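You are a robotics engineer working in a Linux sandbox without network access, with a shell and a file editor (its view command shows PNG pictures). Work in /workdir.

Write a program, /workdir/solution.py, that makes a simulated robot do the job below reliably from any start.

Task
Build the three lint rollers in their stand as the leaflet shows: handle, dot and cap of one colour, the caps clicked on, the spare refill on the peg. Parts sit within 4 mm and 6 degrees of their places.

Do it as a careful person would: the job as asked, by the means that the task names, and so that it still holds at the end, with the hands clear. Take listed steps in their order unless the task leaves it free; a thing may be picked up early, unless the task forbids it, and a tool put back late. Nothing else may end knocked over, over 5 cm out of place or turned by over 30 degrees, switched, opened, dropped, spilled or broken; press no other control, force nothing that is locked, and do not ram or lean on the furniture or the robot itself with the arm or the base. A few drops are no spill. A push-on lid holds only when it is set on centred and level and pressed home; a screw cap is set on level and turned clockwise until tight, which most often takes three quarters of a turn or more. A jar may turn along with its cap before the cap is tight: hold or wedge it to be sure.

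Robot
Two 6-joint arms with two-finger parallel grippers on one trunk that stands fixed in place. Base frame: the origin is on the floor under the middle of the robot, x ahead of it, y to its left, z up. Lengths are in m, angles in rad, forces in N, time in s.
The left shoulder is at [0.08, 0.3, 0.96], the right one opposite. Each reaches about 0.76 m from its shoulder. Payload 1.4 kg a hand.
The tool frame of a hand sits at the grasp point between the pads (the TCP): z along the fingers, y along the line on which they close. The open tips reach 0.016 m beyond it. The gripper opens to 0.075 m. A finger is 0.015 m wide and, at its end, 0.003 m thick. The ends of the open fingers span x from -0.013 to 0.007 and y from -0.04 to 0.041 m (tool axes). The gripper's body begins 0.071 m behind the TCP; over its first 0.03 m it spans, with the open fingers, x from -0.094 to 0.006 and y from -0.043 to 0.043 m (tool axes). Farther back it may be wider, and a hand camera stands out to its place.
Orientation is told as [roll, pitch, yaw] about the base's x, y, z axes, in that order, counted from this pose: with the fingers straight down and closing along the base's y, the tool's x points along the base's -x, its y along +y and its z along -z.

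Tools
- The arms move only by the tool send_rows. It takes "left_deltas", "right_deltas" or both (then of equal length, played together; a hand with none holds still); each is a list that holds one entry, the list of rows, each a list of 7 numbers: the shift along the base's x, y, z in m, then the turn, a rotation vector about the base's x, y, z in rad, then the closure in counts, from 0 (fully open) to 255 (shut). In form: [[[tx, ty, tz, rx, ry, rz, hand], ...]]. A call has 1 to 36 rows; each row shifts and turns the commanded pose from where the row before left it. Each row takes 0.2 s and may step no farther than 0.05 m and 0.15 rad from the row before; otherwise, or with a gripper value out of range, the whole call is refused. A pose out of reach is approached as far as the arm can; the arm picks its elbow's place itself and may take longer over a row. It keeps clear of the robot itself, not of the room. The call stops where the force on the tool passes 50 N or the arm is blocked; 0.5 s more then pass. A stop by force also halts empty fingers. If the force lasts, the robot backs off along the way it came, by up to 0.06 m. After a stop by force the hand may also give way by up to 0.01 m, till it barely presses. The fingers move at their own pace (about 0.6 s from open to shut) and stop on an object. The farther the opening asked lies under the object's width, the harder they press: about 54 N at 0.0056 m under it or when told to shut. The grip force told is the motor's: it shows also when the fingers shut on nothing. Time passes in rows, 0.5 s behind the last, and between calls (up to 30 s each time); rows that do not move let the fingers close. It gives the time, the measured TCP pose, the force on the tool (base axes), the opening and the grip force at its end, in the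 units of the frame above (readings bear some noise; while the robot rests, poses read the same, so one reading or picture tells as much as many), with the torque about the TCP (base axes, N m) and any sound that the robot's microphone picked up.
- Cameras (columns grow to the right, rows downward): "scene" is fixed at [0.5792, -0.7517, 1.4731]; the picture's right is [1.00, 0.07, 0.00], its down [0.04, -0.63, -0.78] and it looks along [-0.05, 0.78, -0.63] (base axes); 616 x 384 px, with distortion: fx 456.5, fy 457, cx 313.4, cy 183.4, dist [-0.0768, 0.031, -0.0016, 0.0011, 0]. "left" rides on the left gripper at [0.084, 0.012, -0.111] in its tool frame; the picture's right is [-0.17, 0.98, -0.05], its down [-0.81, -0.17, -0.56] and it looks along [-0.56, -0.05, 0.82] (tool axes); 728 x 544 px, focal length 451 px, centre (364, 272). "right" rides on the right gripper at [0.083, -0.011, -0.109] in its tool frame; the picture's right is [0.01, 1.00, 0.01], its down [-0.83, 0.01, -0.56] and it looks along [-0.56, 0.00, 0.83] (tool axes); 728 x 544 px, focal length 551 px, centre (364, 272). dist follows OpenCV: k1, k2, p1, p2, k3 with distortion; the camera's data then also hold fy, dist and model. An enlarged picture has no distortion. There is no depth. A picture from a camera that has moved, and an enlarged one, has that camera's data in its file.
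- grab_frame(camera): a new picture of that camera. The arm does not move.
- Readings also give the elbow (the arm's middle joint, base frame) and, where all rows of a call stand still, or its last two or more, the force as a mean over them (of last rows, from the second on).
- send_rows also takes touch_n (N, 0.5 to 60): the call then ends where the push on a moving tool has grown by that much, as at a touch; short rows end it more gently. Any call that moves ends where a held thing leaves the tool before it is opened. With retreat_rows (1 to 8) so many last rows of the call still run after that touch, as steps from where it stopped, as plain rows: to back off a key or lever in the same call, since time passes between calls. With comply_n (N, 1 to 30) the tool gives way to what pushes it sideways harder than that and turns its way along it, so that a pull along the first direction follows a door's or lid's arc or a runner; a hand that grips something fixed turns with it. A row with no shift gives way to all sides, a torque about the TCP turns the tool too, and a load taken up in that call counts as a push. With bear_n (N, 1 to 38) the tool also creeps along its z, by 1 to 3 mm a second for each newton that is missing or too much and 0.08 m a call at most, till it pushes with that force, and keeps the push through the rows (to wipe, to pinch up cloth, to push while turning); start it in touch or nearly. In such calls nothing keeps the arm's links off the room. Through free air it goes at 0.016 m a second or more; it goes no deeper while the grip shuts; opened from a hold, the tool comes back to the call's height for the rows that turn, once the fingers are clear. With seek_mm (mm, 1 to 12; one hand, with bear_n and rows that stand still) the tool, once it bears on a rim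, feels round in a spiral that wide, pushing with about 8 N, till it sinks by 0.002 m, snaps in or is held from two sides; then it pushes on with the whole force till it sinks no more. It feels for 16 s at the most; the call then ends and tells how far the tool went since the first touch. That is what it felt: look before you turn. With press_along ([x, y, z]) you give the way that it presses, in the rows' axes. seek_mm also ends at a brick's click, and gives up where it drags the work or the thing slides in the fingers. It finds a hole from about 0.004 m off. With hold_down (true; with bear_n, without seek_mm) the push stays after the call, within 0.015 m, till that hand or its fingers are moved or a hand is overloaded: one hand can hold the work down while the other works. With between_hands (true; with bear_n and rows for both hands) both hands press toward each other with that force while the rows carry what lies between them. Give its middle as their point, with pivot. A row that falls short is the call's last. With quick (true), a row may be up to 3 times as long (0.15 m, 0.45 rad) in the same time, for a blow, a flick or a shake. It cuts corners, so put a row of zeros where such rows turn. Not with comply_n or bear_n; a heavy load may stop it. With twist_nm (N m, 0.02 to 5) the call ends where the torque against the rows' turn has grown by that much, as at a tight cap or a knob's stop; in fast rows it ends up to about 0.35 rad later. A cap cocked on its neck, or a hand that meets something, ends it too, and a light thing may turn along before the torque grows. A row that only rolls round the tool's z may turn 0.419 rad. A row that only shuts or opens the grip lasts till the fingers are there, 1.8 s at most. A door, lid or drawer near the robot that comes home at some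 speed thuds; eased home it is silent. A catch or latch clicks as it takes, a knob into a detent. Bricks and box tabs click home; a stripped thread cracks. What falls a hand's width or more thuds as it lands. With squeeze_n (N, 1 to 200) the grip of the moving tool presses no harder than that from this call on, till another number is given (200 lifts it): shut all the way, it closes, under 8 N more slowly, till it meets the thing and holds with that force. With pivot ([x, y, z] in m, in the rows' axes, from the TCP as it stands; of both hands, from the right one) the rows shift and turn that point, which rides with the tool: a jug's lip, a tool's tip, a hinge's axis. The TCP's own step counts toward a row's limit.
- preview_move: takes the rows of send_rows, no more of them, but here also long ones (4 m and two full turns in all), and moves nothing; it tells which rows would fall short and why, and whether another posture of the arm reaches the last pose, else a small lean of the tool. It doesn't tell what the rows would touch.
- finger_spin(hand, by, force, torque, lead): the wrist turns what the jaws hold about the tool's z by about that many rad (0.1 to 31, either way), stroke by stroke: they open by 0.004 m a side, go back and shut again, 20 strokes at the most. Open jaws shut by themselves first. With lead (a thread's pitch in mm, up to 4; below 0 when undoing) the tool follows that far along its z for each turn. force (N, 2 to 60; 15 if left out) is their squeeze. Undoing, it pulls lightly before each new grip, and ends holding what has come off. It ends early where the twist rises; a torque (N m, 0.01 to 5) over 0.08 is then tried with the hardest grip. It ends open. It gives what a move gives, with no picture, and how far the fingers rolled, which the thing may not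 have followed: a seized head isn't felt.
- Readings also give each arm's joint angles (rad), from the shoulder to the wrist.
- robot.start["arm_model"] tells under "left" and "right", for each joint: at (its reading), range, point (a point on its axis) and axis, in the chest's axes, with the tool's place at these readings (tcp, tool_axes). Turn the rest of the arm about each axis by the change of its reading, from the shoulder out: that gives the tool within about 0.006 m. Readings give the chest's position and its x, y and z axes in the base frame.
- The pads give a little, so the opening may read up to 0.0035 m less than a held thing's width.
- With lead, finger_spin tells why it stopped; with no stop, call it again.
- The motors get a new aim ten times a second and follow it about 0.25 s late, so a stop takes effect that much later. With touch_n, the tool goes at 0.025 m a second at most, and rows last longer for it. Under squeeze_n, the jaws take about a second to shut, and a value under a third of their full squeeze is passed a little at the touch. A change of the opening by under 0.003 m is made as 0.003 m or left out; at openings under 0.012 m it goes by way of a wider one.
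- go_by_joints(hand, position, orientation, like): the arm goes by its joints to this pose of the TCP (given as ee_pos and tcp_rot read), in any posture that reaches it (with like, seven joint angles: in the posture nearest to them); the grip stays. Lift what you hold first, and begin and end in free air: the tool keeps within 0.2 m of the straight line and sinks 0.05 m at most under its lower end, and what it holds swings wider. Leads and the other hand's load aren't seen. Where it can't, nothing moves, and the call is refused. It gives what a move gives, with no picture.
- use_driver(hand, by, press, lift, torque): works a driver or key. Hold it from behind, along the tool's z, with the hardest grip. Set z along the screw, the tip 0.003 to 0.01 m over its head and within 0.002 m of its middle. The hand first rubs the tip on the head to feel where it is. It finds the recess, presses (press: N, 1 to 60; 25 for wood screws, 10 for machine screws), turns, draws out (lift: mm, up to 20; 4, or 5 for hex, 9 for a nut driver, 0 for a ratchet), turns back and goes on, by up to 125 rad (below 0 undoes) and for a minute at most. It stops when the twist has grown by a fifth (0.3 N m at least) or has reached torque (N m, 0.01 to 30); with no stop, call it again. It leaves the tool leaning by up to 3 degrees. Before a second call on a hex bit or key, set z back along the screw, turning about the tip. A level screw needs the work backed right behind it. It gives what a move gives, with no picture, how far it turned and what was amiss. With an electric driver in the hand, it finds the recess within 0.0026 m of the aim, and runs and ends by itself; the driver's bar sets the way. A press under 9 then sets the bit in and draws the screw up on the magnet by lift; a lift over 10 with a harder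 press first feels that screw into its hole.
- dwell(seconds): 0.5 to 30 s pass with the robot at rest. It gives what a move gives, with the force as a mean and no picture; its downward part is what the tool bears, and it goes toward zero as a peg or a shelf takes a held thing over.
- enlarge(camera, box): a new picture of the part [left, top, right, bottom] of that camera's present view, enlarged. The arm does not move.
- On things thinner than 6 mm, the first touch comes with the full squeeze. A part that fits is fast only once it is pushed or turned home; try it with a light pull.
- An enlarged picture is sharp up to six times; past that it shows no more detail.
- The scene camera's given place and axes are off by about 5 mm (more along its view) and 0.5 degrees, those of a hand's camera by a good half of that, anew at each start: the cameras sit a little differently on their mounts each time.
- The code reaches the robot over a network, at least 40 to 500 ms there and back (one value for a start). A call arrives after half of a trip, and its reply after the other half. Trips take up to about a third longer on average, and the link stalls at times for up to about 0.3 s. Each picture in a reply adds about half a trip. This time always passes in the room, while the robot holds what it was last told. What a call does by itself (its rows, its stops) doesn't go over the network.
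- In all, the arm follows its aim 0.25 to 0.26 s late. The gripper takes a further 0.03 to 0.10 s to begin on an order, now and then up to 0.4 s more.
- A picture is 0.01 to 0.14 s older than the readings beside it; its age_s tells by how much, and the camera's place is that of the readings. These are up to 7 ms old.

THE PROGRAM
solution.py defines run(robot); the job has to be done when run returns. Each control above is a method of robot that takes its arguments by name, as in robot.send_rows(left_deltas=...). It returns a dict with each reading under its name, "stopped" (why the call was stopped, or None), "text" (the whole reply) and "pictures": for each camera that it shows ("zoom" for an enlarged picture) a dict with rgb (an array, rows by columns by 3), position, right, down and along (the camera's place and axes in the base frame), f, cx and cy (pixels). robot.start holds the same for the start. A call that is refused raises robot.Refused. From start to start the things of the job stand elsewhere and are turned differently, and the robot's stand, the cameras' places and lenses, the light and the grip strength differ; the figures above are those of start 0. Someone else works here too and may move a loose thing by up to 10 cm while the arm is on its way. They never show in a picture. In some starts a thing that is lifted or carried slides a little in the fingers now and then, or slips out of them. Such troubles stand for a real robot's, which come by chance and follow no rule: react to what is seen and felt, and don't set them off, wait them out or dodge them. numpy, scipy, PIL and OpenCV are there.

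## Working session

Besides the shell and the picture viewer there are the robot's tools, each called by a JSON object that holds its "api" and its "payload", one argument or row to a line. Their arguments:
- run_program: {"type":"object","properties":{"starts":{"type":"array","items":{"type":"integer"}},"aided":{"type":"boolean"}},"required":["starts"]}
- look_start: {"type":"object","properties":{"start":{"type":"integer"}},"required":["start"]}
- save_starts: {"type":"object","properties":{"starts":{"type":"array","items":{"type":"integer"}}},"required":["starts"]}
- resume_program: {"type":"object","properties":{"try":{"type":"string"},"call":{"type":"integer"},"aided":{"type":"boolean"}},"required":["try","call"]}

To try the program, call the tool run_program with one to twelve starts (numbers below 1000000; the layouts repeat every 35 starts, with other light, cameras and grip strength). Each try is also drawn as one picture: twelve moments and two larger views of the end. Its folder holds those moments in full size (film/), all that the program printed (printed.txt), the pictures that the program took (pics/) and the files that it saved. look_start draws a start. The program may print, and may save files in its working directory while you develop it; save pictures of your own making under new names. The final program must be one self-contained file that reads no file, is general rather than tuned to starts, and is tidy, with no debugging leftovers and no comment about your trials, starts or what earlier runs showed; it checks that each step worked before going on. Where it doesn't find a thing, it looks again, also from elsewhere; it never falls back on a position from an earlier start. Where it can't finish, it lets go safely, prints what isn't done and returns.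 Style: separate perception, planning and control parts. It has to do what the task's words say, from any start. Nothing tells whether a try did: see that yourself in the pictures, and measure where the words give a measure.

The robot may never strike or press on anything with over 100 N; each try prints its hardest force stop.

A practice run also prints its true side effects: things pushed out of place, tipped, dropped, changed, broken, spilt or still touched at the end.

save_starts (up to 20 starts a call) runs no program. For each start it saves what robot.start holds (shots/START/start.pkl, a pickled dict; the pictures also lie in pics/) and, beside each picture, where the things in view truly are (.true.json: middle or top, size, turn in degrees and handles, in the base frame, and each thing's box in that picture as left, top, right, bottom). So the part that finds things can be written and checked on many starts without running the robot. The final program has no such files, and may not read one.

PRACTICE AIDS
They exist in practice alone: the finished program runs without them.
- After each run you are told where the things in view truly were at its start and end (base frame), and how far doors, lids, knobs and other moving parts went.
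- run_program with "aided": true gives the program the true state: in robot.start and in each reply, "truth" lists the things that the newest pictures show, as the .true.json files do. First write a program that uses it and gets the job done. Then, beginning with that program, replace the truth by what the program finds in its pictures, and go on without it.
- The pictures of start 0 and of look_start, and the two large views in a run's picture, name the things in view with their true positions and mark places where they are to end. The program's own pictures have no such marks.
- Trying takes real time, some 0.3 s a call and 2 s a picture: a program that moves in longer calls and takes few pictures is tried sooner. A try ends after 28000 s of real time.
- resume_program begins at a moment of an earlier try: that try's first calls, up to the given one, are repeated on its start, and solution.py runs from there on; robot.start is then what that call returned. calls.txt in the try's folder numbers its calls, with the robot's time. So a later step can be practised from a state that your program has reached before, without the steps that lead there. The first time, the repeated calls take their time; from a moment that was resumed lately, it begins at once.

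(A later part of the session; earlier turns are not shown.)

```bash
cd /workdir; cat dev/src/e_control.py; cat dev/src/f_job.py
```

```text
# ======================================================================================================
# Control
# ======================================================================================================

class Setback(Exception):
    """A step did not work; it may be tried again."""


class Driver:
    """Moves the arms. Their joints stick, so fine moves shake the commands within the friction."""
    FRICTION = np.array([6, 13, 14, 8, 9, 9]) * 1e-3  # how far a command may be off before its joint moves
    STIFFNESS = np.array([80, 80, 80, 10, 10, 10.0])

    def __init__(self, robot, world):
        self.robot, self.world, self.reply = robot, world, robot.start
        self.aim = {arm: arm.joints for arm in world.arms.values()}  # where an arm would rest without friction
        self.closure = {arm: 0.0 for arm in world.arms.values()}
        self.sounds = ""

    def send(self, arm, postures, **options):
        poses = arm.kinematics.forward(np.array([self.aim[arm], *postures]))
        if not np.isfinite(poses).all():
            raise Setback("a pose is out of reach")
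        rows = []
        for step in itertools.starmap(twist_between, itertools.pairwise(poses)):
            count = 1 + int(max(length(step[:3]) / 0.049, length(step[3:]) / 0.149))
            rows += [[*(step / count).tolist(), self.closure[arm]]] * count
        self.aim[arm] = postures[-1]
        for first in range(0, len(rows), 36):
            self.reply = self.robot.send_rows(**{f"{arm.side}_deltas": [rows[first:first + 36]]}, **options)
            self.world.read(self.reply)
            self.sounds += str(self.reply.get("heard", ""))
            if self.reply["stopped"]:
                self.aim[arm] = arm.joints
                raise Setback(f"the {arm.side} arm stopped ({self.reply['stopped']})")

    def shake(self, amplitudes):
        return np.outer(amplitudes * (-1.0) ** np.arange(len(amplitudes)), self.FRICTION)

    def travel(self, arm, path, speed=0.16):
        """Follows a path through free air, easing in and out at each corner."""
        postures = []
        for a, b in itertools.pairwise([self.aim[arm], *path]):
            count = 3 + int(max(length((b - a) * LEVERS) / (0.2 * speed), length(b - a) / 0.12))
            postures += list(a + np.outer(1 - np.cos(np.linspace(0, np.pi, count + 1)[1:]), b - a) / 2)
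        self.send(arm, postures + list(path[-1] + self.shake(np.linspace(1.5, 0, 9))))
        self.aim[arm] = arm.joints

    def slide(self, arm, tool, speed=0.05):
        """Moves the tool along a straight line."""
        start = arm.tool(self.aim[arm])
        twist = twist_between(start, tool)
        count = 2 + int(length(twist[:3]) / (0.2 * speed))
        line = arm.solve(nudged(start, np.outer(np.minimum(np.arange(1, count + 9) / count, 1), twist)))
        self.send(arm, line + self.shake(np.r_[np.full(count, 1.2), np.linspace(1.4, 0, 8)]))

    def settle(self, arm, tool, tolerance=0.0007):
        """Brings the tool in free air exactly to a pose close by."""
        for _ in range(4):
            if length((arm.tool() - tool)[:3, 3] * [1, 1, 0.7]) < tolerance:
                break
            self.aim[arm] = self.aim[arm] + 0.7 * (arm.joints - self.aim[arm]).clip(-self.FRICTION, self.FRICTION)
            self.send(arm, arm.solve(tool) + self.shake(np.linspace(1.5, 0, 14)))

    def press(self, arm, tool, force, point, shaking=0.0, rows=6):
        """Holds the tool at a pose while it bears down on the point with this force."""
        q = arm.solve(tool)
        torques = -force * arm.kinematics.jacobian(q + arm.bend(q), local(arm.base, point))[2]
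        target = q + torques * (1 / self.STIFFNESS + arm.errors[Arm.SAG])
        ramp = np.linspace(self.aim[arm], target, rows + 1)[1:]
        self.send(arm, np.r_[ramp, [target] * 4] + self.shake(shaking * np.r_[np.ones(rows), np.linspace(1, 0, 4)]))

    def open(self, arm, opening):
        self.closure[arm] = float(255 * np.clip(1 - opening / FULL_OPENING, 0, 1))
        self.send(arm, [self.aim[arm]] * 2, squeeze_n=200)

    def close(self, arm, force):
        self.closure[arm] = 255.0
        self.send(arm, [self.aim[arm]] * 2, squeeze_n=force)
# ======================================================================================================
# Job
# ======================================================================================================

# Turn from the arm's own direction, elevation and roll (rad), distance (m).
CALIBRATION_VIEWS = ((0, 0.9, 0, 0.42), (0.5, 1.0, 0.7, 0.34), (-0.5, 1.0, -0.7, 0.34), (-0.6, 0.6, 1.2, 0.33),
                     (0, 0.5, 0, 0.36), (0.6, 0.6, -1.2, 0.33), (0, 1.2, 0, 0.25))
# A point in the board's frame (m) and the turn from the arm's own direction (rad).
SURVEY_VIEWS = ((0.12, -0.25, 0.4), (0.04, -0.27, 0), (0.12, -0.25, -0.4), (-0.08, -0.27, -0.5), (-0.1, -0.12, 0.3),
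                (0.04, -0.03, 0), (-0.1, 0.05, 0), (-0.08, 0.17, -0.3), (0.04, 0.17, -0.4), (-0.05, 0.27, 0),
                (-0.05, 0.27, 0.5))
SQUEEZE = {"handle": 200, "drum": 40, "refill": 20, "cap": 200}  # N; 200 is the gripper's all
PRESS_STEPS = (6, 12, 18, 23, 28, 33, 38)  # N
MOVES_PER_SEAT = 14


class Impasse(Setback):
    """A setback after which trying again is of no use."""


class Job:
    def __init__(self, robot):
        self.robot = robot
        self.world = World(robot.start)
        self.driver = Driver(robot, self.world)
        self.scene = robot.start["pictures"]["scene"]
        self.seats = leaflet_steps()
        self.tints = None  # of the dots
        self.last_seen = None  # the point on the table under a part that has just been lost

    def other(self, arm):
        return self.world.arms[OTHER[arm.side]]

    # ---- getting about -------------------------------------------------------------------------------

    def rest(self, arm):
        if length(resting_posture(arm) - arm.joints) < 0.15:
            return True
        path = plan_path(self.world, arm, resting_posture(arm))
        if path:
            self.driver.travel(arm, path)
        return bool(path)

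    def go(self, arm, postures):
        """Takes the arm to the last of these postures, with the other arm clear of them all."""
        world, other = self.world, self.other(arm)
        needed = Solids().add_balls(envelope(world, arm, np.array(postures)))
        is_clear = needed.clearance(occupied(world, other, other.joints)) > 0.01
        path = is_clear and plan_path(world, arm, postures[-1])
        if not path and (self.rest(other) or self.rest(arm) and self.rest(other)):
            path = plan_path(world, arm, postures[-1])
        if not path:
            raise Setback(f"no free path for the {arm.side} arm")
        self.driver.travel(arm, path)

    # ---- looking -------------------------------------------------------------------------------------

    def picture(self, arm):
        return Picture(self.world, arm.side, self.robot.grab_frame(camera=arm.side)["pictures"][arm.side])

    def scene_picture(self, target, span):
        """The scene camera's view of so wide a span round the target, or None if it is out of view."""
        seen = local(self.world.camera("scene"), target)
        size = np.array(np.shape(self.scene["rgb"])[1::-1])
        pixel = self.scene["f"] * seen[:2] / seen[2] + (self.scene["cx"], self.scene["cy"])
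        if np.any(abs(pixel - size / 2) > 0.52 * size):
            return None
        half = size * np.clip(self.scene["f"] * span / seen[2] / size[1], 1 / 6, 0.9) / 2
        middle = pixel.clip(half, size - half)
        reply = self.robot.enlarge(camera="scene", box=np.r_[middle - half, middle + half].astype(int).tolist())
        return Picture(self.world, "scene", reply["pictures"]["zoom"])

    def view(self, arm, target, **wishes):
        """Moves the arm's camera to where it sees the target and takes a picture; None if there is no such place."""
        posture = plan_view(self.world, arm, target, **wishes)
        path = posture is not None and plan_path(self.world, arm, posture)
        if not path:
            return None
        self.driver.travel(arm, path)
        return self.picture(arm)

    def look(self, *arms):
        """Takes a picture with each of these hands where it is. Returns the bodies that were seen."""
        return [body for arm in arms for body in observe(self.world, self.picture(arm))]

    def look_from_afar(self, target, span):
        picture = self.scene_picture(target, span)
        return observe(self.world, picture) if picture else []

    def free_arm_near(self, point):
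        arms = [arm for arm in self.world.arms.values() if not self.world.carried(arm)]
        return min(arms, key=lambda arm: length(arm.kinematics.points[0] - point))

    def view_round(self, arm, target, turn, **wishes):
        """A view that is turned by so much from the arm's own direction to the target."""
        towards = target - arm.kinematics.points[0]
        return self.view(arm, target, heading=np.arctan2(towards[1], towards[0]) + turn, **wishes)

    def look_for_stand(self):
        world = self.world
        for ahead, aside, arm in itertools.product((0.11, 0, 0.23), (0, 0.15), world.arms.values()):
            self.rest(self.other(arm))
            target = between_arms(world) + (ahead, aside * np.sign(arm.kinematics.points[1, 1]), -0.3)
            picture = self.view(arm, target, elevation=1.0, distance=0.42)
            if picture and sight_stand(world, picture) and world.stand in observe(world, picture):
                return
        raise Setback("the stand is nowhere to be seen")

    def calibrate(self):
        """Looks at the stand from many postures, which tells the errors of the arms and their cameras."""
        world, pictures = self.world, []
        self.look_for_stand()
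        for arm in world.arms.values():
            self.rest(self.other(arm))
            for turn, elevation, roll, distance in CALIBRATION_VIEWS:
                picture = self.view_round(arm, world.stand.pose[:3, 3], turn, elevation=elevation, roll=roll,
                                          distance=distance)
                if picture:
                    if np.trace(world.doubt(world.stand, arm.side, world.stand.pose[:3, 3])[:3, :3]) > 0.008 ** 2:
                        sight_stand(world, picture)
                    pictures += [picture] * len(observe(world, picture))
                    world.board = world.stand.pose
        self.tints = dot_tints(world, pictures[len(pictures) // 2:])

    def search(self, near=None):
        """Looks for the missing parts: round a point first, if one is given, then all over the table."""
        world, pictures = self.world, []
        rounds = [[(near, turn, 1.05) for turn in (0.5, 0, -0.5)]] if near is not None else []
        for sign, elevation, size in ((1, 1.05, 1), (-1, 0.8, 1.4)):
            rounds.append([(transform(world.board, size * np.array([[x, y, 0]]))[0], sign * turn, elevation)
                           for x, y, turn in SURVEY_VIEWS])
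        for views in rounds:
            for arm in world.arms.values():
                self.rest(arm)
            world.searching = True
            for arm, group in itertools.groupby(views, lambda view: self.free_arm_near(view[0])):
                for target, turn, elevation in group:
                    self.keep(pictures, self.view_round(arm, target, turn, elevation=elevation, distance=0.42))
                self.rest(arm)
            for target, _, _ in views[1::4]:
                self.keep(pictures, self.scene_picture(target, 0.42))
            find_parts(world, pictures)
            world.searching = False
            if not missing_kinds(world):
                return

    def keep(self, pictures, picture):
        if picture:
            observe(self.world, picture)
            pictures.append(picture)

    def is_there(self, body):
        """Looks at a body from up to three sides."""
        target = self.world.place(body)[:3, 3]
        arm = self.free_arm_near(target)
        for turn, elevation in ((0, 0.9), (0.6, 0.6), (-0.6, 1.1)):
            picture = self.view_round(arm, target, turn, elevation=elevation, distance=0.3)
            if picture and body in observe(self.world, picture):
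                return True
            self.rest(self.other(arm))
        return False

    def check(self, bodies):
        """Makes sure that these bodies are where they are thought to be, or finds them anew."""
        for body in bodies:
            if not self.is_there(body):
                if body is self.world.stand:
                    self.look_for_stand()
                else:
                    self.lose(body)
                raise Setback(f"a {body.kind} is no longer where it was")

    def lose(self, body):
        self.last_seen = self.world.place(body)[:3, 3] * [1, 1, 0] + self.world.board[2, 3] * Z
        self.world.bodies.remove(body)

    # ---- handling ------------------------------------------------------------------------------------

    def holds(self, arm, body):
        return abs(arm.opening + 0.001 - GRIP_WIDTHS[body.kind] * self.world.scale) < 0.004

    def withdraw(self, arm, stroke):
        """Goes back to the top of the stroke, the way that the hand came."""
        for _ in range(3):
            tool = arm.tool()
            rise = (arm.tool(stroke.postures[-1]) - tool)[:3, 3] @ stroke.up
            try:
                return self.driver.slide(arm, shifted(tool, rise * stroke.up), 0.06)
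            except Setback as setback:
                print(setback)

    def grasp(self, carry):
        """Comes down round the part, looking as it goes, and shuts the fingers on it."""
        world, driver, arm, body, stroke = self.world, self.driver, carry.arm, carry.body, carry.take

        def tool_at(height):
            return shifted(stroke.part_at(world.place(body)) @ carry.grip.tool, height * stroke.up)

        driver.slide(arm, tool_at(0.035))
        if body not in self.look(arm) and body.misses:
            raise Setback(f"the {body.kind} is not seen between the fingers")
        driver.settle(arm, tool_at(0.035), 0.0015)
        driver.slide(arm, tool_at(0.003), 0.035)
        driver.settle(arm, tool_at(0), 0.0012)
        driver.close(arm, SQUEEZE[body.kind])
        if not self.holds(arm, body):
            driver.open(arm, stroke.opening)
            body.misses += 1
            raise Setback(f"the fingers missed the {body.kind}")
        world.hand_to(body, arm)
        world.centre_in_hand(body)

    def take(self, carry):
        world, arm, body, stroke = self.world, carry.arm, carry.body, carry.take
        self.driver.open(arm, stroke.opening)
        self.go(arm, stroke.postures)
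        self.look_from_afar(body.pose[:3, 3], 0.3)
        self.look(arm)
        doubtful = [other for other in world.carried(None) if other.misses and length((other.pose - body.pose)[:3, 3]) < 0.25]
        if doubtful:
            self.check(doubtful)
            self.go(arm, stroke.postures)
        if length((world.place(body) - stroke.part)[:3, 3]) > 0.006:
            raise Setback(f"the {body.kind} has shifted")
        try:
            self.grasp(carry)
        finally:
            self.withdraw(arm, stroke)
        self.look_at_held(body)

    def look_at_held(self, body, *more_arms):
        """Measures how the part lies in the fingers."""
        arm = body.carrier
        if not self.holds(arm, body):
            raise Setback(f"the {body.kind} slipped out of the fingers")
        if body not in self.look(arm, *more_arms):
            self.world.loosen(body.slots, spread((8, 1, 8), (2, 12, 2)))
            self.look(arm, *more_arms)

    def set_down(self, carry):
        arm, body, stroke = carry.arm, carry.body, carry.put
        self.go(arm, stroke.postures)
        self.look_at_held(body)
        tool = stroke.part @ invert(body.pose)
        try:
            self.driver.slide(arm, shifted(tool, 0.012 * Z))
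            self.driver.settle(arm, shifted(tool, 0.01 * Z), 0.0015)
            self.driver.slide(arm, shifted(tool, -0.002 * Z), 0.02)
            self.driver.open(arm, stroke.opening)
            self.world.put(body, stroke.part, spread(3, 1))
        finally:
            self.withdraw(arm, stroke)

    def hand_over(self, carry, goal):
        world, giver, body = self.world, carry.arm, carry.body
        self.go(giver, carry.put.postures[::-1])
        self.look_at_held(body)
        station = replace(carry.put.station, pose=world.place(body))
        takeover = plan_takeover(world, body, station, goal, giver, giver.joints)
        if takeover.arm is None:
            raise Setback(f"the other hand cannot take the {body.kind}")
        self.driver.open(takeover.arm, takeover.take.opening)
        path = plan_path(world, takeover.arm, takeover.take.postures[-1])
        if not path:
            raise Setback(f"the other hand cannot get to the {body.kind}")
        self.driver.travel(takeover.arm, path)
        self.look_at_held(body, takeover.arm)
        try:
            self.grasp(takeover)
        except Setback:
            self.withdraw(takeover.arm, takeover.take)
            raise
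        self.driver.open(giver, carry.put.opening)
        self.withdraw(giver, carry.put)
        self.rest(giver)

    # ---- assembling ----------------------------------------------------------------------------------

    def offset(self, seat, body):
        """Where the part's lower end is, from its seated place and in the seat's axes."""
        place = invert(seat.place(self.world)) @ self.world.place(body)
        return place[:3, 3] + (Z - place[:3, 2] * np.sign(place[2, 2])) * body.shape.top * self.world.scale

    def tool_over(self, seat, carry, height, aside=(0, 0)):
        """The tool's pose that has the held part so high over its seat."""
        return carry.put.part_at(seat.place(self.world) @ pose((*aside, height))) @ invert(carry.body.pose)

    def start_into(self, seat, carry):
        """Lines the held part up with its seat by sight and eases its end in."""
        world, driver, arm, body, watcher = self.world, self.driver, carry.arm, carry.body, self.other(carry.arm)
        entry = seat.travel * MM * world.scale
        mouth = (seat.place(world) @ pose((entry - body.shape.top * world.scale) * Z))[:3, 3]
        side = -np.sign(watcher.kinematics.points[0, 1])
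        for attempt, aside in enumerate(MM * np.array([(0, 0), (0, 0), (1.5, 0), (-1.5, 0), (0, 1.5), (0, -1.5)])):
            if attempt < 2:
                reserved = [carry.put.postures[-1], carry.put.postures[0], arm.solve(self.tool_over(seat, carry, entry))]
                self.keep([], self.view(watcher, mouth, heading=side * (1.05, 0.7)[attempt], distance=0.27,
                                        elevation=(0.35, 0.6)[attempt], reserved=reserved))
                self.look_at_held(body)
                if seat.base(world).misses > 1 and world.stand.misses:
                    raise Setback("the stand is not seen")
                driver.slide(arm, self.tool_over(seat, carry, entry + 0.008))
                self.look_from_afar(mouth, 0.25)
            for _ in range(4):
                driver.settle(arm, self.tool_over(seat, carry, entry + 0.006, aside))
                self.look_at_held(body, watcher)
                if length(self.offset(seat, body)[:2] - aside) < 0.0009:
                    break
            depth = min(entry + 0.003, 0.015)
            driver.slide(arm, self.tool_over(seat, carry, entry - depth, aside), 0.012)
            if self.offset(seat, body)[2] < entry - depth / 2:
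                return
            driver.slide(arm, self.tool_over(seat, carry, entry + 0.008, aside), 0.03)
        raise Setback(f"{seat.name} does not go in")

    def press_home(self, seat, arm, body):
        """Bears down on the held part, harder step by step, till a cap clicks or another part is down."""
        tool, point, gap = arm.tool(), self.world.place(body)[:3, 3], self.offset(seat, body)[2]
        home = shifted(tool, -gap * Z)
        try:
            for force in PRESS_STEPS if body.kind == "cap" else PRESS_STEPS[:2]:
                if self.has_clicked(body) if body.kind == "cap" else self.offset(seat, body)[2] < 0:
                    break
                self.driver.press(arm, home, force, point, shaking=0.7)
        finally:
            self.driver.press(arm, home, 0, point, shaking=1)

    def has_clicked(self, cap):
        return "snap" in self.driver.sounds or "click" in self.driver.sounds

    def insert(self, seat, carry):
        world, arm, body, stroke = self.world, carry.arm, carry.body, carry.put
        self.go(arm, stroke.postures)
        self.driver.sounds = ""
        try:
            self.start_into(seat, carry)
            if body.kind == "cap":
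                self.press_home(seat, arm, body)
            else:
                self.driver.slide(arm, self.tool_over(seat, carry, stroke.release), 0.04)
            self.driver.open(arm, stroke.opening)
        finally:
            self.leave(seat, carry.arm, body, stroke)

    def leave(self, seat, arm, body, stroke):
        """Draws the hand back from a seat, and sees where the part is if the hand no longer has it."""
        world, height = self.world, max(self.offset(seat, body)[2], 0)
        if body.kind == "cap" and self.has_clicked(body):
            self.driver.open(arm, stroke.opening)
        self.withdraw(arm, stroke)
        world.loosen(world.stand.slots, spread((0.5, 0.5, 0), (0, 0, 0.2)))
        if self.holds(arm, body):
            return
        if seat.handle:
            world.loosen(seat.base(world).slots, spread((1, 1, 0), 0.6))
        for rise in (0, height):
            world.put(body, pose(seat.middle * MM * world.scale + rise * Z), spread((1, 1, 4), 1), seat.base(world))
            if body in self.look(self.other(arm)) or self.is_there(body):
                seat.part = body
                seat.done = self.is_seated(seat) and (body.kind != "cap" or self.has_clicked(body))
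                return
        self.lose(body)

    def is_seated(self, seat):
        tilt = angle_between(self.world.place(seat.part)[:3, 2], Z)
        return length(self.offset(seat, seat.part)) < 0.003 and min(tilt, np.pi - tilt) < 4.5 * DEG

    def reseat(self, seat):
        """Grips a part that is on its seat but not home, and presses it down."""
        world, body = self.world, seat.part
        station = replace(seat.station(world), pose=world.place(body), releases=(0.0,), either_end=False)
        takes = plan_takes(world, body, station, world.arms.values(), surroundings(world, [body]))
        if not takes:
            raise Setback(f"{seat.name} cannot be gripped again")
        carry = min(takes, key=lambda take: take.cost)
        self.driver.open(carry.arm, carry.take.opening)
        self.go(carry.arm, carry.take.postures)
        self.driver.sounds = ""
        try:
            self.grasp(carry)
            self.press_home(seat, carry.arm, body)
        finally:
            self.driver.open(carry.arm, carry.take.opening)
            seat.part = None
            self.leave(seat, carry.arm, body, carry.take)

    def parts_for(self, seat):
        """The parts that may go on the seat; only the one in hand, if there is one."""
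        parts = [part for part in self.world.present(seat.kind) if not isinstance(part.carrier, Body)]
        if seat.dot is not None:
            parts = [part for part in parts if part is parts_by_dot(self.world, seat.kind, self.tints).get(seat.dot)]
        return [part for part in parts if part.carrier] or parts

    def advance(self, seat):
        """Does the next thing that brings a part to the seat."""
        world = self.world
        for arm in world.arms.values():
            for body in world.carried(arm):
                if not self.holds(arm, body):
                    self.lose(body)
        if seat.part:
            return self.reseat(seat)
        self.check([body for body in world.carried(None) if body.misses > 1])
        if self.last_seen is not None or not self.parts_for(seat):
            near, self.last_seen = self.last_seen, None
            self.search(near)
        if not self.parts_for(seat):
            raise Impasse("its part is nowhere to be seen")
        goal = seat.station(world)
        carry = plan_next(world, self.parts_for(seat), goal)
        if carry.arm is None:
            raise Impasse("no way was found to bring its part there")
        if carry.take:
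            self.take(carry)
            if carry.body in self.parts_for(seat):
                return None
        if carry.put.station is goal:
            return self.insert(seat, carry)
        return self.hand_over(carry, goal) if carry.put.station.in_air else self.set_down(carry)

    def fill(self, seat):
        for _ in range(MOVES_PER_SEAT):
            try:
                self.advance(seat)
            except Setback as setback:
                print(f"{seat.name}: {setback}")
                if isinstance(setback, Impasse):
                    return
            if seat.done:
                return

    def run(self):
        self.calibrate()
        self.search()
        for seat in self.seats:
            if seat.after is None or seat.after.done:
                self.fill(seat)
        for arm in self.world.arms.values():
            self.rest(arm)
        print("Not done:", [seat.name for seat in self.seats if not seat.done])


def run(robot):
    Job(robot).run()
```

```bash
cd /workdir; cat dev/build.py dev/h2.py dev/hook.py dev/ed.py dev/dbg.py; cat dev/rp.py dev/tw.py
```

```text
import glob,sys
def source(): return '\n\n'.join(open(f).read() for f in sorted(glob.glob('/workdir/dev/src/*.py')))
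if __name__=='__main__':
    s=source(); open('/workdir/dev/sol.py','w').write(s)
    if len(sys.argv)>1:
        if sys.argv[1]!='final': s+='\n\n'+open('/workdir/dev/'+sys.argv[1]).read()
        open('/workdir/solution.py','w').write(s)
import sys; sys.path.insert(0,'/workdir/dev')
import hook
def run(robot): hook.run(robot,globals())
import dbg,numpy as np,cv2,os,time,traceback
def run(robot,G):
    np.set_printoptions(suppress=True,precision=3,linewidth=220)
    r=dbg.Rec(robot); Job=G['Job']; job=Job(r); w=job.world; os.makedirs('ov',exist_ok=True); G['print']=lambda *a:r.log('PRINT',*a); Arm=G['Arm']; length=G['length']
    nm=lambda b:b.kind[0]+str((b.slots[0]-67)//6)
    def wrap(cls,name,pre=None,post=None):
        f=cls[name] if isinstance(cls,dict) else getattr(cls,name)
        def g(*a,**k):
            if pre: pre(*a,**k)
            x=f(*a,**k)
            if post: post(x,*a,**k)
            return x
        if isinstance(cls,dict): cls[name]=g
        else: setattr(cls,name,g)
    st={}
    def pre_obs(w,p): st['m']={b:(b.misses,b.pose) for b in w.bodies}; st['q']=[]
    wrap(G,'fit',post=lambda x,*a:st.setdefault('q',[]).append(x.quality) if x and x.quality<.6 else 0)
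    def post_obs(seen,w,p):
        im=cv2.cvtColor(p.rgb,cv2.COLOR_RGB2BGR).copy(); miss=[b for b in w.bodies if b.misses>st['m'][b][0]]
        mv=[f"{nm(b)}:{length((b.pose-st['m'][b][1])[:3,3])*1e3:.1f}mm,{np.degrees(G['angle_between'](b.pose[:3,2],st['m'][b][1][:3,2])):.1f}d" for b in seen if length((b.pose-st['m'][b][1])[:3,3])>.002 or G['angle_between'](b.pose[:3,2],st['m'][b][1][:3,2])>.03]
        for b in seen+miss:
            P=w.place(b); o=G['Outline'](p,b.shape,P,w.scale,G['screens_for'](w,p,P,b.shape,b),8)
            for u in o.pixels: cv2.circle(im,tuple(np.round(u*16).astype(int)),12 if b in seen else 24,(255,0,255) if b in seen else (0,0,255),-1,cv2.LINE_AA,4)
        cv2.putText(im,f'{r.n} {p.camera}',(5,25),0,.9,(0,255,255),2); cv2.imwrite(f'ov/{r.n:04d}.jpg',im)
        r.log('   pic',p.camera,' '.join(map(nm,seen)),*(['MISS',' '.join(map(nm,miss)),np.round(st['q'],2)] if miss else []),*(['MOVED',*mv] if mv else []))
    wrap(G,'observe',pre_obs,post_obs)
    pit=lambda T:np.degrees(np.arctan2(-T[2,2],-T[2,0]))
    def post_plan(c,w,parts,goal):
        r.log('  plan',f"{nm(c.body)} {c.arm.side} cost {c.cost:.1f} take {c.take and round(float(c.take.cost),1)} put {c.put.cost:.1f} pitch {pit(c.put.part@c.grip.tool):.0f} h {c.grip.tool[2,3]*1e3:.0f} rel {c.put.release} {'GOAL' if c.put.station is goal else 'AIR' if c.put.station.in_air else 'TABLE'}" if c.arm else 'NONE')
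    wrap(G,'plan_next',post=post_plan)
    wrap(G,'plan_path',post=lambda x,*a:x or r.log('  NOPATH',a[1].side))
    wrap(G,'plan_view',post=lambda x,*a,**k:x is None and r.log('  NOVIEW',a[1].side))
    wrap(G,'find_parts',post=lambda x,*a:r.log('found',' '.join(f'{nm(b)}{w.place(b)[:3,3]}' for b in w.carried(None)),'missing',G['missing_kinds'](w),'scale',round(w.scale,3)))
    wrap(Job,'fill',lambda s,seat:r.log('FILL',seat.name),lambda x,s,seat:r.log('DONE' if seat.done else 'FAILED',seat.name,seat.part and (s.offset(seat,seat.part)*1e3).round(1)))
    for n in('grasp','set_down','hand_over','reseat','is_there','search','start_into'): wrap(Job,n,lambda s,*a,n=n:r.log('  '+n,nm(a[0]) if n=='is_there' else ''))
    wrap(Job,'offset',post=lambda x,*a:r.log('    offset',(x*1e3).round(1)))
    D=G['Driver']
    err=lambda a,T:((a.tool()-T)[:3,3]*1e3).round(1)
    wrap(D,'settle',post=lambda x,s,a,T,*k:r.log('    settle',err(a,T)))
    wrap(D,'slide',post=lambda x,s,a,T,*k:r.log('    slide',err(a,T),'F',s.reply[a.side+'_ft_force']))
    wrap(D,'travel',post=lambda x,s,a,p,*k:r.log('    travel',a.side,len(p),err(a,a.tool(p[-1])),*(['FAR'] if length(err(a,a.tool(p[-1])))>12 else [])))
    wrap(D,'press',post=lambda x,s,a,T,F,*k,**kk:r.log('    press',F,err(a,T),'F',s.reply[a.side+'_ft_force']))
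    wrap(D,'close',post=lambda x,s,a,F:r.log('    close',a.opening,s.reply[a.side+'_grasp_force']))
    t0=time.time(); c0=time.process_time()
    try: job.run()
    except BaseException: r.log(traceback.format_exc()); raise
    finally: r.log('END real',round(time.time()-t0),'cpu',round(time.process_time()-c0),'done',sum(s.done for s in job.seats))
def sub(p,*pairs):
    p='/workdir/dev/src/'+p if '/' not in p else p; s=open(p).read()
    for a,b in pairs:
        assert s.count(a)==1,(p,a,s.count(a)); s=s.replace(a,b)
    open(p,'w').write(s)
def cut(p,a,b,new):
    p='/workdir/dev/src/'+p if '/' not in p else p; s=open(p).read(); i=s.index(a); j=s.index(b,i) if b else len(s)
    open(p,'w').write(s[:i]+new+s[j:])
"""recording proxy"""
import pickle,zlib,cv2,numpy as np,time
class Rec:
    def __init__(s,robot):
        s.r=robot; s.start=robot.start; s.Refused=robot.Refused; s.f=open('log.pkl','wb'); s.o=open('out.txt','w'); s.n=0; s.truth={}; s.last_truth=[]; s.t=0
        s.dump(('start',{},robot.start))
    def dump(s,x): pickle.dump(x,s.f); s.f.flush()
    def log(s,*a): print(f'[{s.n} {s.t:.0f}s]',*a,file=s.o,flush=True)
    def __getattr__(s,name):
        def call(**k):
            r=getattr(s.r,name)(**k); s.n+=1; s.dump((name,k,r)); s.t=r.get('t',s.t)
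            if r.get('stopped') or r.get('heard'): s.log('!!',r.get('stopped'),r.get('heard'))
            if r.get('pictures'): s.last_truth=r.get('truth',[])
            return r
        return call
def load(path):
    L=[]
    with open(path,'rb') as f:
        while True:
            try: L.append(pickle.load(f))
            except (EOFError,pickle.UnpicklingError): return L
from tw import *
import dbg,sol,time
from mont import mont
def cam_of(name,k,r): return (k['camera'],r['pictures']['zoom' if name=='enlarge' else k['camera']])
def draw(w,p,extra=()):
    im=cv2.cvtColor(p.rgb,cv2.COLOR_RGB2BGR).copy()
    for b in w.present():
        P=w.place(b); o=Outline(p,b.shape,P,w.scale,screens_for(w,p,P,b.shape,b))
        for u in o.pixels: cv2.circle(im,tuple(np.round(u*16).astype(int)),12,(255,0,255) if not b.misses else (0,0,255),-1,cv2.LINE_AA,4)
    return im
def replay(path,verbose=False):
    L=dbg.load(path); w=World(L[0][2]); cal=True; pics=[]; T={}
    for n,(name,k,r) in enumerate(L):
        if name=='mark': cal=False; continue
        for t in r.get('truth',[]): T[(t['name'],*np.round(np.array(t['centre'])/.02))]=t
        if name=='send_rows': w.read(r)
        if name in('grab_frame','enlarge'):
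            p=Picture(w,*cam_of(name,k,r)); t0=time.time(); e=np.zeros(2)
            if w.stand: e=p.project(w.stand.pose[:3,3])[0]
            f=sight_stand(w,p) if cal else None
            s=observe(w,p)
            if w.stand:
                w.board=w.stand.pose; e=e-p.project(w.stand.pose[:3,3])[0]
                g=fit(p,w.stand.shape,w.stand.pose,w.scale,MODEL_NOISE,[])
                if verbose: print(n,p.camera,f,len(s),'pred err px',e.round(1),g and f'q {g.quality:.2f} share {g.share:.2f}',w.stand.pose[:3,3],round(w.scale,4),f'{time.time()-t0:.1f}s')
            p.cal=cal; pics.append(p)
    return w,pics,list(T.values())
if __name__=='__main__':
    w,pics,T=replay(sys.argv[1]+'/log.pkl',True)
    print(true_stand(T)); sd=np.sqrt(np.diag(w.covariance))
    for a in w.arms.values(): print(a.errors[:3]/MM,sd[a.slots[:3]]/MM,a.errors[6:12]/DEG,sd[a.slots[6:12]]/DEG)
    ims=[cv2.resize(draw(w,p),(436,326),interpolation=cv2.INTER_AREA) for p in pics[:24]]
    ims+=[ims[0]*0]*(-len(ims)%4); cv2.imwrite('/tmp/m.png',np.vstack([np.hstack(ims[i:i+4]) for i in range(0,len(ims),4)]))
"""worlds from truth"""
import sys,pickle; sys.path.insert(0,'/workdir/dev')
from sol import *
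from truth import truth
np.set_printoptions(suppress=True,precision=4,linewidth=200)
def kind_of(n):
    for k in('handle','drum','refill','cap'):
        if k in n: return k
def true_pose(t):
    y=t.get('yaw',0)*DEG; tl=t.get('tilt',0)*DEG
    return pose(t['centre'],rotation(y*Z)@rotation(-tl*X))
def true_stand(T):
    H=sorted([t for t in T if 'handle' in t['name']],key=lambda t:t['centre'][1]); s=H[0]['size'][2]/.2
    for t in T:
        if t['name']=='roller stand': return pose([*t['centre'][:2],t['foot_top_z'][0]],rotation((t['yaw']+90)*DEG*Z)),s
    k=int(np.argmin([abs(t['tilt']-90) for t in H])); R=rotation((H[k]['yaw']+90)*DEG*Z)
    return pose(H[k]['centre']-R@[-.049,.178+.072*k,.025]*s,R),s
def true_world(i):
    st=pickle.load(open(f'/workdir/shots/{i}/start.pkl','rb')); w=World(st); T=truth(i)
    P,w.scale=true_stand(T); w.stand=w.add('stand',P,spread(1,1)); w.board=P; w.searching=False
    for t in T:
        k=kind_of(t['name'])
        if k: w.add(k,true_pose(t),spread(1,1)).colour=t['name'].split()[0] if k in('handle','cap') else None
    return w
```

```bash
cd /workdir; grep -E "FILL|DONE|FAILED|PRINT|MISS|MOVED|NOPATH|NOVIEW|FAR|!!|END|plan" runs/012_start0/out.txt | cut -c1-170
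```

```text
[3 10s]    pic left s0 MOVED s0:2.2mm,0.0d
[7 20s]    pic left s0 MOVED s0:2.6mm,0.0d
[9 26s]    pic left s0 MOVED s0:5.0mm,0.0d
[11 35s]    pic left s0 MOVED s0:3.4mm,0.0d
[20 71s]    pic right s0 MOVED s0:4.0mm,0.0d
[59 196s]    pic scene s0 MOVED s0:2.5mm,0.0d
[61 196s] FILL the left handle
[61 196s]   plan h9 left cost 1.3 take 0.2 put 0.9 pitch -3 h 13 rel 0.002 GOAL
[77 262s]   plan h9 left cost 0.8 take None put 0.8 pitch -3 h 13 rel 0.002 GOAL
[138 425s] DONE the left handle [ 0.  -0.3  0.1]
[138 425s] FILL the middle handle
[138 425s]   plan h8 left cost 1.1 take 0.3 put 0.6 pitch -3 h 13 rel 0.002 GOAL
[157 483s]   plan h8 left cost 0.6 take None put 0.6 pitch -3 h 14 rel 0.002 GOAL
[189 578s]    pic right s0 d5 h8 h9 c11 c12 MISS h10 []
[198 597s]    pic right s0 d5 h8 h9 c11 c12 MISS h10 [] MOVED h8:6.1mm,2.7d
[203 613s]    pic left h8 h9 MOVED h8:6.2mm,2.7d
[204 613s]    pic right s0 d5 h8 h9 c11 c12 MISS h10 []
[210 629s]    pic right s0 d5 h8 h9 c11 c12 MISS h10 []
[216 645s]    pic right s0 d5 h8 h9 c11 c12 MISS h10 []
[224 668s]    pic right s0 d5 h8 h9 c11 c12 MISS h10 []
[232 692s]    pic right s0 d5 h8 h9 c11 c12 MISS h10 []
[237 706s]    pic right s0 d5 h8 h9 c11 c12 MISS h10 []
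[237 706s] DONE the middle handle [-0.4 -0.4  0.1]
[237 706s] FILL the right handle
[240 717s]   plan h10 left cost 0.7 take 0.2 put 0.4 pitch -3 h 13 rel 0.002 GOAL
[252 747s]   plan h10 left cost 0.4 take None put 0.4 pitch -3 h 14 rel 0.002 GOAL
[260 771s]    pic scene s0 d5 d6 d7 c12 c13 MISS h10 []
[270 797s] DONE the right handle [-0.5 -0.4 -0.1]
[270 797s] FILL the left drum
[270 797s]   plan d5 left cost 0.0 take 0.0 put 0.0 pitch 36 h 33 rel 0.002 GOAL
[277 820s]    pic left r1 r2 r3 r4 d5 d6 d7 MOVED r2:1.2mm,3.5d r3:2.4mm,1.3d
[288 856s]    pic left r1 r2 r3 r4 d5 d6 d7 MOVED r2:1.2mm,3.4d r3:3.2mm,0.6d
[288 856s]   plan d5 left cost 0.0 take None put 0.0 pitch 37 h 30 rel 0.002 GOAL
[305 906s] DONE the left drum [-0.3 -0.1 -0.1]
[305 906s] FILL the middle drum
[305 906s]   plan d6 left cost 0.1 take 0.0 put 0.1 pitch 24 h 32 rel 0.002 GOAL
[309 922s]    pic scene s0 r1 r2 r3 r4 d6 d7 h10 c12 c13 MOVED r3:3.9mm,0.4d
[323 968s]   plan d6 left cost 0.1 take None put 0.1 pitch 23 h 33 rel 0.002 GOAL
[340 1017s] DONE the middle drum [-0.3 -0.2 -0.2]
[340 1017s] FILL the right drum
[340 1017s]   plan d7 right cost 0.1 take 0.0 put 0.0 pitch 24 h 32 rel 0.002 GOAL
[355 1062s]   plan d7 right cost 0.0 take None put 0.0 pitch 24 h 31 rel 0.002 GOAL
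[377 1127s] DONE the right drum [ 0.3 -0.2  0. ]
[377 1127s] FILL the left refill
[377 1127s]   plan r1 left cost 0.1 take 0.0 put 0.0 pitch 18 h 32 rel 0.002 GOAL
[395 1191s]   plan r1 left cost 0.0 take None put 0.0 pitch 18 h 25 rel 0.002 GOAL
[430 1289s] DONE the left refill [-0.9  0.6 -0. ]
[430 1289s] FILL the middle refill
[430 1289s]   plan r3 right cost 0.3 take 0.1 put 0.2 pitch 24 h 32 rel 0.002 GOAL
[445 1335s]   plan r3 right cost 0.1 take None put 0.1 pitch 24 h 33 rel 0.002 GOAL
[450 1360s]    pic left r1 r2 r3 d5 d6 d7 h10 MOVED d5:1.0mm,2.3d
[532 1578s] DONE the middle refill [ 0.   0.3 -0.1]
[532 1578s] FILL the right refill
[532 1578s]   plan r4 right cost 0.0 take 0.0 put 0.0 pitch 30 h 33 rel 0.002 GOAL
[549 1630s]   plan r4 right cost 0.0 take None put 0.0 pitch 31 h 32 rel 0.002 GOAL
[552 1641s]    pic left r1 r2 r3 r4 d6 d7 MOVED d6:3.5mm,4.1d
[555 1646s]    pic scene s0 r1 r3 r4 d7 c11 c12 MOVED r3:2.5mm,1.1d
[560 1662s]    pic right r1 r4 d5 d6 MOVED d5:0.6mm,3.8d d6:3.2mm,3.7d
[561 1662s]    pic left r1 r2 r3 r4 d6 d7 MOVED r3:2.7mm,1.2d d6:2.5mm,3.6d
[566 1678s]    pic left r1 r2 r3 r4 d7 MOVED d7:1.4mm,2.5d
[566 1678s] DONE the right refill [-0.2 -0.7 -0.2]
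[566 1678s] FILL the left cap
[566 1678s]   plan c13 left cost 1.8 take 0.8 put 0.9 pitch 56 h 15 rel 0.0 GOAL
[570 1693s]    pic scene s0 r2 r4 h10 c11 c12 c13 MOVED h10:1.8mm,2.2d
[583 1728s]   plan c13 left cost 0.7 take None put 0.7 pitch 56 h 18 rel 0.0 GOAL
[586 1743s]    pic right r1 r3 r4 d5 d6 d7 c13 MOVED d6:1.1mm,2.3d d7:2.0mm,2.3d
[587 1743s]    pic left r1 r3 r4 d5 d6 d7 c13 MOVED d5:5.3mm,3.1d d6:1.5mm,2.5d
[589 1747s]    pic scene r1 r3 r4 d6 d7 c13 MOVED d6:1.7mm,4.8d d7:2.2mm,3.5d
[594 1762s]    pic left s0 r1 r3 r4 d6 d7 h8 c13 MOVED d6:5.0mm,2.8d d7:3.8mm,5.1d
[595 1762s]    pic right r1 r3 r4 d7 c13 MOVED d7:0.2mm,4.1d
[600 1778s]    pic left s0 r1 r3 r4 d6 d7 h8 c13 MOVED d6:2.1mm,0.4d d7:2.2mm,3.1d
[601 1778s]    pic right r1 r3 r4 d7 c13 MOVED d7:2.9mm,3.4d
[602 1784s] !! None snap
[607 1792s]    pic right r1 r3 r4 d7 c13 MOVED r1:4.4mm,0.3d
[607 1792s] DONE the left cap [ 0.  -0.   0.1]
[607 1792s] FILL the middle cap
[607 1792s]   plan c12 left cost 2.4 take 0.7 put 1.6 pitch 48 h 14 rel 0.0 GOAL
[613 1810s]    pic left s0 r2 d6 h8 c11 c12 MOVED d6:0.9mm,2.1d h8:2.5mm,2.0d
[623 1840s] PRINT the middle cap: the fingers missed the cap
[623 1840s]   plan c12 left cost 2.3 take 0.8 put 1.5 pitch 50 h 14 rel 0.0 GOAL
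[626 1845s]    pic scene s0 r4 d7 h10 c11 MISS c12 [0.14]
[627 1845s]    pic left s0 r2 r3 d6 h8 c11 MISS c12 [0.04] MOVED r3:3.6mm,0.2d
[629 1851s]    pic left s0 r1 h9 c11 MISS c12 [0.04] MOVED r1:4.9mm,1.5d h9:1.7mm,3.4d
[631 1856s]    pic left s0 r2 h8 h10 c11 MISS c12 [0.1]
[633 1863s]    pic left s0 r2 r3 h8 h9 c11 MISS c12 [0.51 0.06] MOVED h9:1.3mm,2.6d
[633 1863s] PRINT the middle cap: a cap is no longer where it was
[636 1876s]    pic left s0 r2 r3 r4 h10 c11 MOVED h10:2.0mm,2.0d
[638 1881s]    pic left s0 r1 r4 h9 c11 MOVED r1:2.7mm,3.7d
[640 1886s]    pic left s0 r1 r2 r3 h8 h9 c11 c13 MOVED r1:1.6mm,2.3d h8:2.3mm,3.2d h9:2.7mm,1.7d c13:4.3mm,4.1d
[642 1892s]    pic scene s0 r1 r2 r3 r4 d6 d7 h10 c11 MOVED r3:4.0mm,1.4d d6:5.0mm,2.2d h10:3.2mm,2.0d
[642 1892s]   plan c14 left cost 1.6 take 0.7 put 0.9 pitch 47 h 14 rel 0.0 GOAL
[659 1940s]   plan c14 left cost 0.9 take None put 0.9 pitch 48 h 15 rel 0.0 GOAL
[662 1955s]    pic right r1 r3 r4 d6 d7 c13 c14 MOVED c13:2.8mm,0.3d
[663 1955s]    pic left r3 r4 d6 d7 c13 c14 MOVED d6:2.7mm,4.7d d7:2.6mm,1.7d
[665 1959s]    pic scene r1 r3 r4 d7 c11 c14 MOVED d7:2.1mm,4.0d
[670 1974s]    pic left r3 r4 d7 c13 c14 MOVED d7:5.1mm,3.2d
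[671 1974s]    pic right r1 r3 r4 d6 d7 c13 c14 MOVED d6:1.4mm,3.2d d7:4.8mm,1.4d
[675 1986s]    pic right r1 r3 r4 d6 d7 c13 c14 MOVED r4:2.0mm,2.8d
[676 1986s]    pic left r3 r4 d6 d7 c13 c14 MOVED r4:1.5mm,2.6d d6:1.5mm,3.4d d7:4.2mm,0.6d
[678 1991s]    pic scene r1 r3 r4 d7 c11 c14 MOVED d7:3.0mm,3.6d
[683 2006s]    pic left r1 r3 r4 d6 h10 c13 c14 MOVED d6:5.3mm,3.9d c14:0.1mm,1.8d
[684 2006s]    pic right r1 r3 r4 d7 c13 c14 MOVED r4:1.9mm,2.7d
[689 2022s]    pic left r3 r4 d7 c13 c14 MOVED r4:1.6mm,2.6d d7:4.5mm,1.7d
[690 2022s]    pic right r1 r3 r4 d7 c13 c14 MOVED d7:4.2mm,1.3d
[696 2038s]    pic right r1 r3 r4 d7 c13 c14 MOVED r4:1.9mm,2.8d
[701 2054s]    pic left r1 r3 r4 d6 d7 c13 c14 MOVED r4:1.7mm,2.7d
[706 2068s] !! None snap
[711 2077s]    pic right r1 r4 d7 c13 c14 MOVED c14:2.9mm,0.6d
[711 2077s] DONE the middle cap [-0.5  0.4 -2.8]
[711 2077s] FILL the right cap
[711 2077s]   plan c11 right cost 1.9 take 0.6 put 1.3 pitch 44 h 14 rel 0.0 GOAL
[716 2093s]    pic right s0 h8 c11 MOVED h8:3.1mm,1.5d
[728 2128s]    pic right s0 MISS c11 [0.36]
[729 2128s]    pic right s0 MISS c11 [0.33]
[729 2128s]   plan NONE
[729 2128s] PRINT the right cap: no way was found to bring its part there
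[729 2128s] FAILED the right cap None
[729 2128s] FILL the spare refill
[729 2128s]   plan r2 right cost 0.0 take 0.0 put 0.0 pitch 36 h 33 rel 0.002 GOAL
[733 2142s]    pic scene s0 r2 MISS c11 [0.39]
[734 2142s]    pic right  MISS c11 [0.33]
[736 2147s]    pic right r2 MISS c11 [0.31]
[749 2190s]    pic left s0 r4 h10 MOVED h10:1.1mm,3.3d
[751 2195s]    pic left s0 r4 MOVED r4:1.8mm,1.8d
[753 2203s]    pic scene s0 r2 r4 d7 h10 MOVED r4:1.2mm,4.3d h10:0.4mm,3.6d
[753 2203s]   plan r2 right cost 0.0 take None put 0.0 pitch 36 h 32 rel 0.002 GOAL
[756 2218s]    pic left s0 r1 r2 r3 r4 h8 h9 c13 MISS c15 [0.5] MOVED r3:2.8mm,0.2d r4:1.4mm,2.6d
[765 2238s]    pic left s0 r1 r2 r3 r4 d6 h8 h9 c13 c15 MOVED d6:3.0mm,3.8d h9:1.8mm,4.8d c13:1.9mm,3.4d c15:2.6mm,0.2d
[770 2251s]    pic left s0 r1 r2 r3 r4 d6 h8 h9 c13 MISS c15 [0.45] MOVED r1:2.3mm,0.7d
[776 2266s]    pic left s0 r1 r2 r3 r4 d6 h8 h9 c13 MISS c15 [0.45]
[782 2282s]    pic left s0 r1 r2 r3 r4 d6 h8 h9 c13 MISS c15 [0.45]
[787 2298s]    pic left s0 r1 r2 r3 r4 d6 h8 h9 c13 MISS c15 [0.5] MOVED r1:0.8mm,2.1d
[787 2298s] DONE the spare refill [1.  0.6 0. ]
[789 2312s] PRINT Not done: ['the right cap']
[789 2312s] END real 3420 cpu 97 done 12
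```

```bash
cd /workdir; grep -E "DONE|FAILED|PRINT|NOPATH|NOVIEW|FAR|!!|END|plan" runs/012_start6/out.txt | cut -c1-170
```

```text
[63 190s]   plan h10 left cost 1.1 take 0.4 put 0.5 pitch 0 h 14 rel 0.002 GOAL
[77 245s]   plan h10 left cost 0.5 take None put 0.5 pitch -0 h 14 rel 0.002 GOAL
[110 330s] DONE the left handle [-0.1  0.1  0.4]
[110 330s]   plan h8 left cost 1.1 take 0.2 put 0.7 pitch -3 h 13 rel 0.002 GOAL
[129 386s]   plan h8 left cost 0.6 take None put 0.6 pitch -3 h 13 rel 0.002 GOAL
[165 481s] DONE the middle handle [0.6 0.4 0.1]
[165 481s]   plan h9 left cost 0.9 take 0.3 put 0.4 pitch -3 h 13 rel 0.002 GOAL
[184 536s]   plan h9 left cost 0.4 take None put 0.4 pitch -2 h 13 rel 0.002 GOAL
[226 640s] DONE the right handle [-0.3 -0.6  0.3]
[226 640s]   plan d6 right cost 0.8 take 0.5 put 0.3 pitch 30 h 33 rel 0.002 GOAL
[243 692s]   plan d6 right cost 0.6 take None put 0.6 pitch 32 h 34 rel 0.012 GOAL
[265 755s] DONE the left drum [-1.2 -0.3 -0.9]
[265 755s]   plan d7 right cost 0.6 take 0.5 put 0.1 pitch 36 h 34 rel 0.002 GOAL
[278 793s]   plan d7 right cost 0.1 take None put 0.1 pitch 35 h 35 rel 0.002 GOAL
[296 843s] DONE the middle drum [-0.2 -0.1 -0.1]
[296 843s]   plan d5 right cost 0.7 take 0.6 put 0.0 pitch 42 h 34 rel 0.002 GOAL
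[310 882s]   plan d5 right cost 0.0 take None put 0.0 pitch 42 h 35 rel 0.002 GOAL
[330 933s] DONE the right drum [ 0.3  0.  -0.4]
[330 933s]   plan r1 left cost 0.0 take 0.0 put 0.0 pitch 30 h 33 rel 0.002 GOAL
[346 988s]   plan r1 left cost 0.0 take None put 0.0 pitch 29 h 34 rel 0.002 GOAL
[364 1038s] DONE the left refill [-0.1 -0.  -0.3]
[364 1038s]   plan r3 left cost 0.2 take 0.0 put 0.1 pitch 18 h 32 rel 0.002 GOAL
[378 1086s]   plan r3 left cost 0.1 take None put 0.1 pitch 17 h 34 rel 0.002 GOAL
[509 1430s] DONE the middle refill [ 1.  -0.2 -1.6]
[509 1430s]   plan r4 right cost 0.1 take 0.0 put 0.0 pitch 36 h 34 rel 0.002 GOAL
[523 1468s]   plan r4 right cost 0.0 take None put 0.0 pitch 37 h 34 rel 0.002 GOAL
[618 1723s] DONE the right refill [0.3 0.1 0.1]
[618 1723s]   plan c12 left cost 1.6 take 0.9 put 0.7 pitch 57 h 15 rel 0.0 GOAL
[630 1752s]   plan c12 left cost 0.6 take None put 0.6 pitch 56 h 16 rel 0.0 GOAL
[652 1813s] !! None snap
[657 1821s] DONE the left cap [-0.6  0.3 -0.9]
[657 1821s]   plan c13 left cost 2.8 take 2.0 put 0.8 pitch 51 h 14 rel 0.0 GOAL
[673 1864s]   plan c13 left cost 0.7 take None put 0.7 pitch 51 h 16 rel 0.0 GOAL
[702 1946s] !! None snap
[707 1954s] DONE the middle cap [ 0.7 -0.  -0.5]
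[707 1954s]   plan c11 right cost 1.8 take 1.0 put 0.8 pitch 54 h 15 rel 0.0 GOAL
[720 1987s]   plan c11 right cost 0.8 take None put 0.8 pitch 53 h 15 rel 0.0 GOAL
[737 2036s] !! None snap
[742 2044s] DONE the right cap [-0.3 -0.2 -0.4]
[742 2044s]   plan r2 right cost 0.1 take 0.0 put 0.1 pitch 42 h 34 rel 0.002 GOAL
[754 2077s]   plan r2 right cost 0.1 take None put 0.1 pitch 43 h 33 rel 0.002 GOAL
[775 2128s] DONE the spare refill [-0.5 -0.  -0. ]
[777 2141s] PRINT Not done: []
[777 2141s] END real 3475 cpu 97 done 13
```

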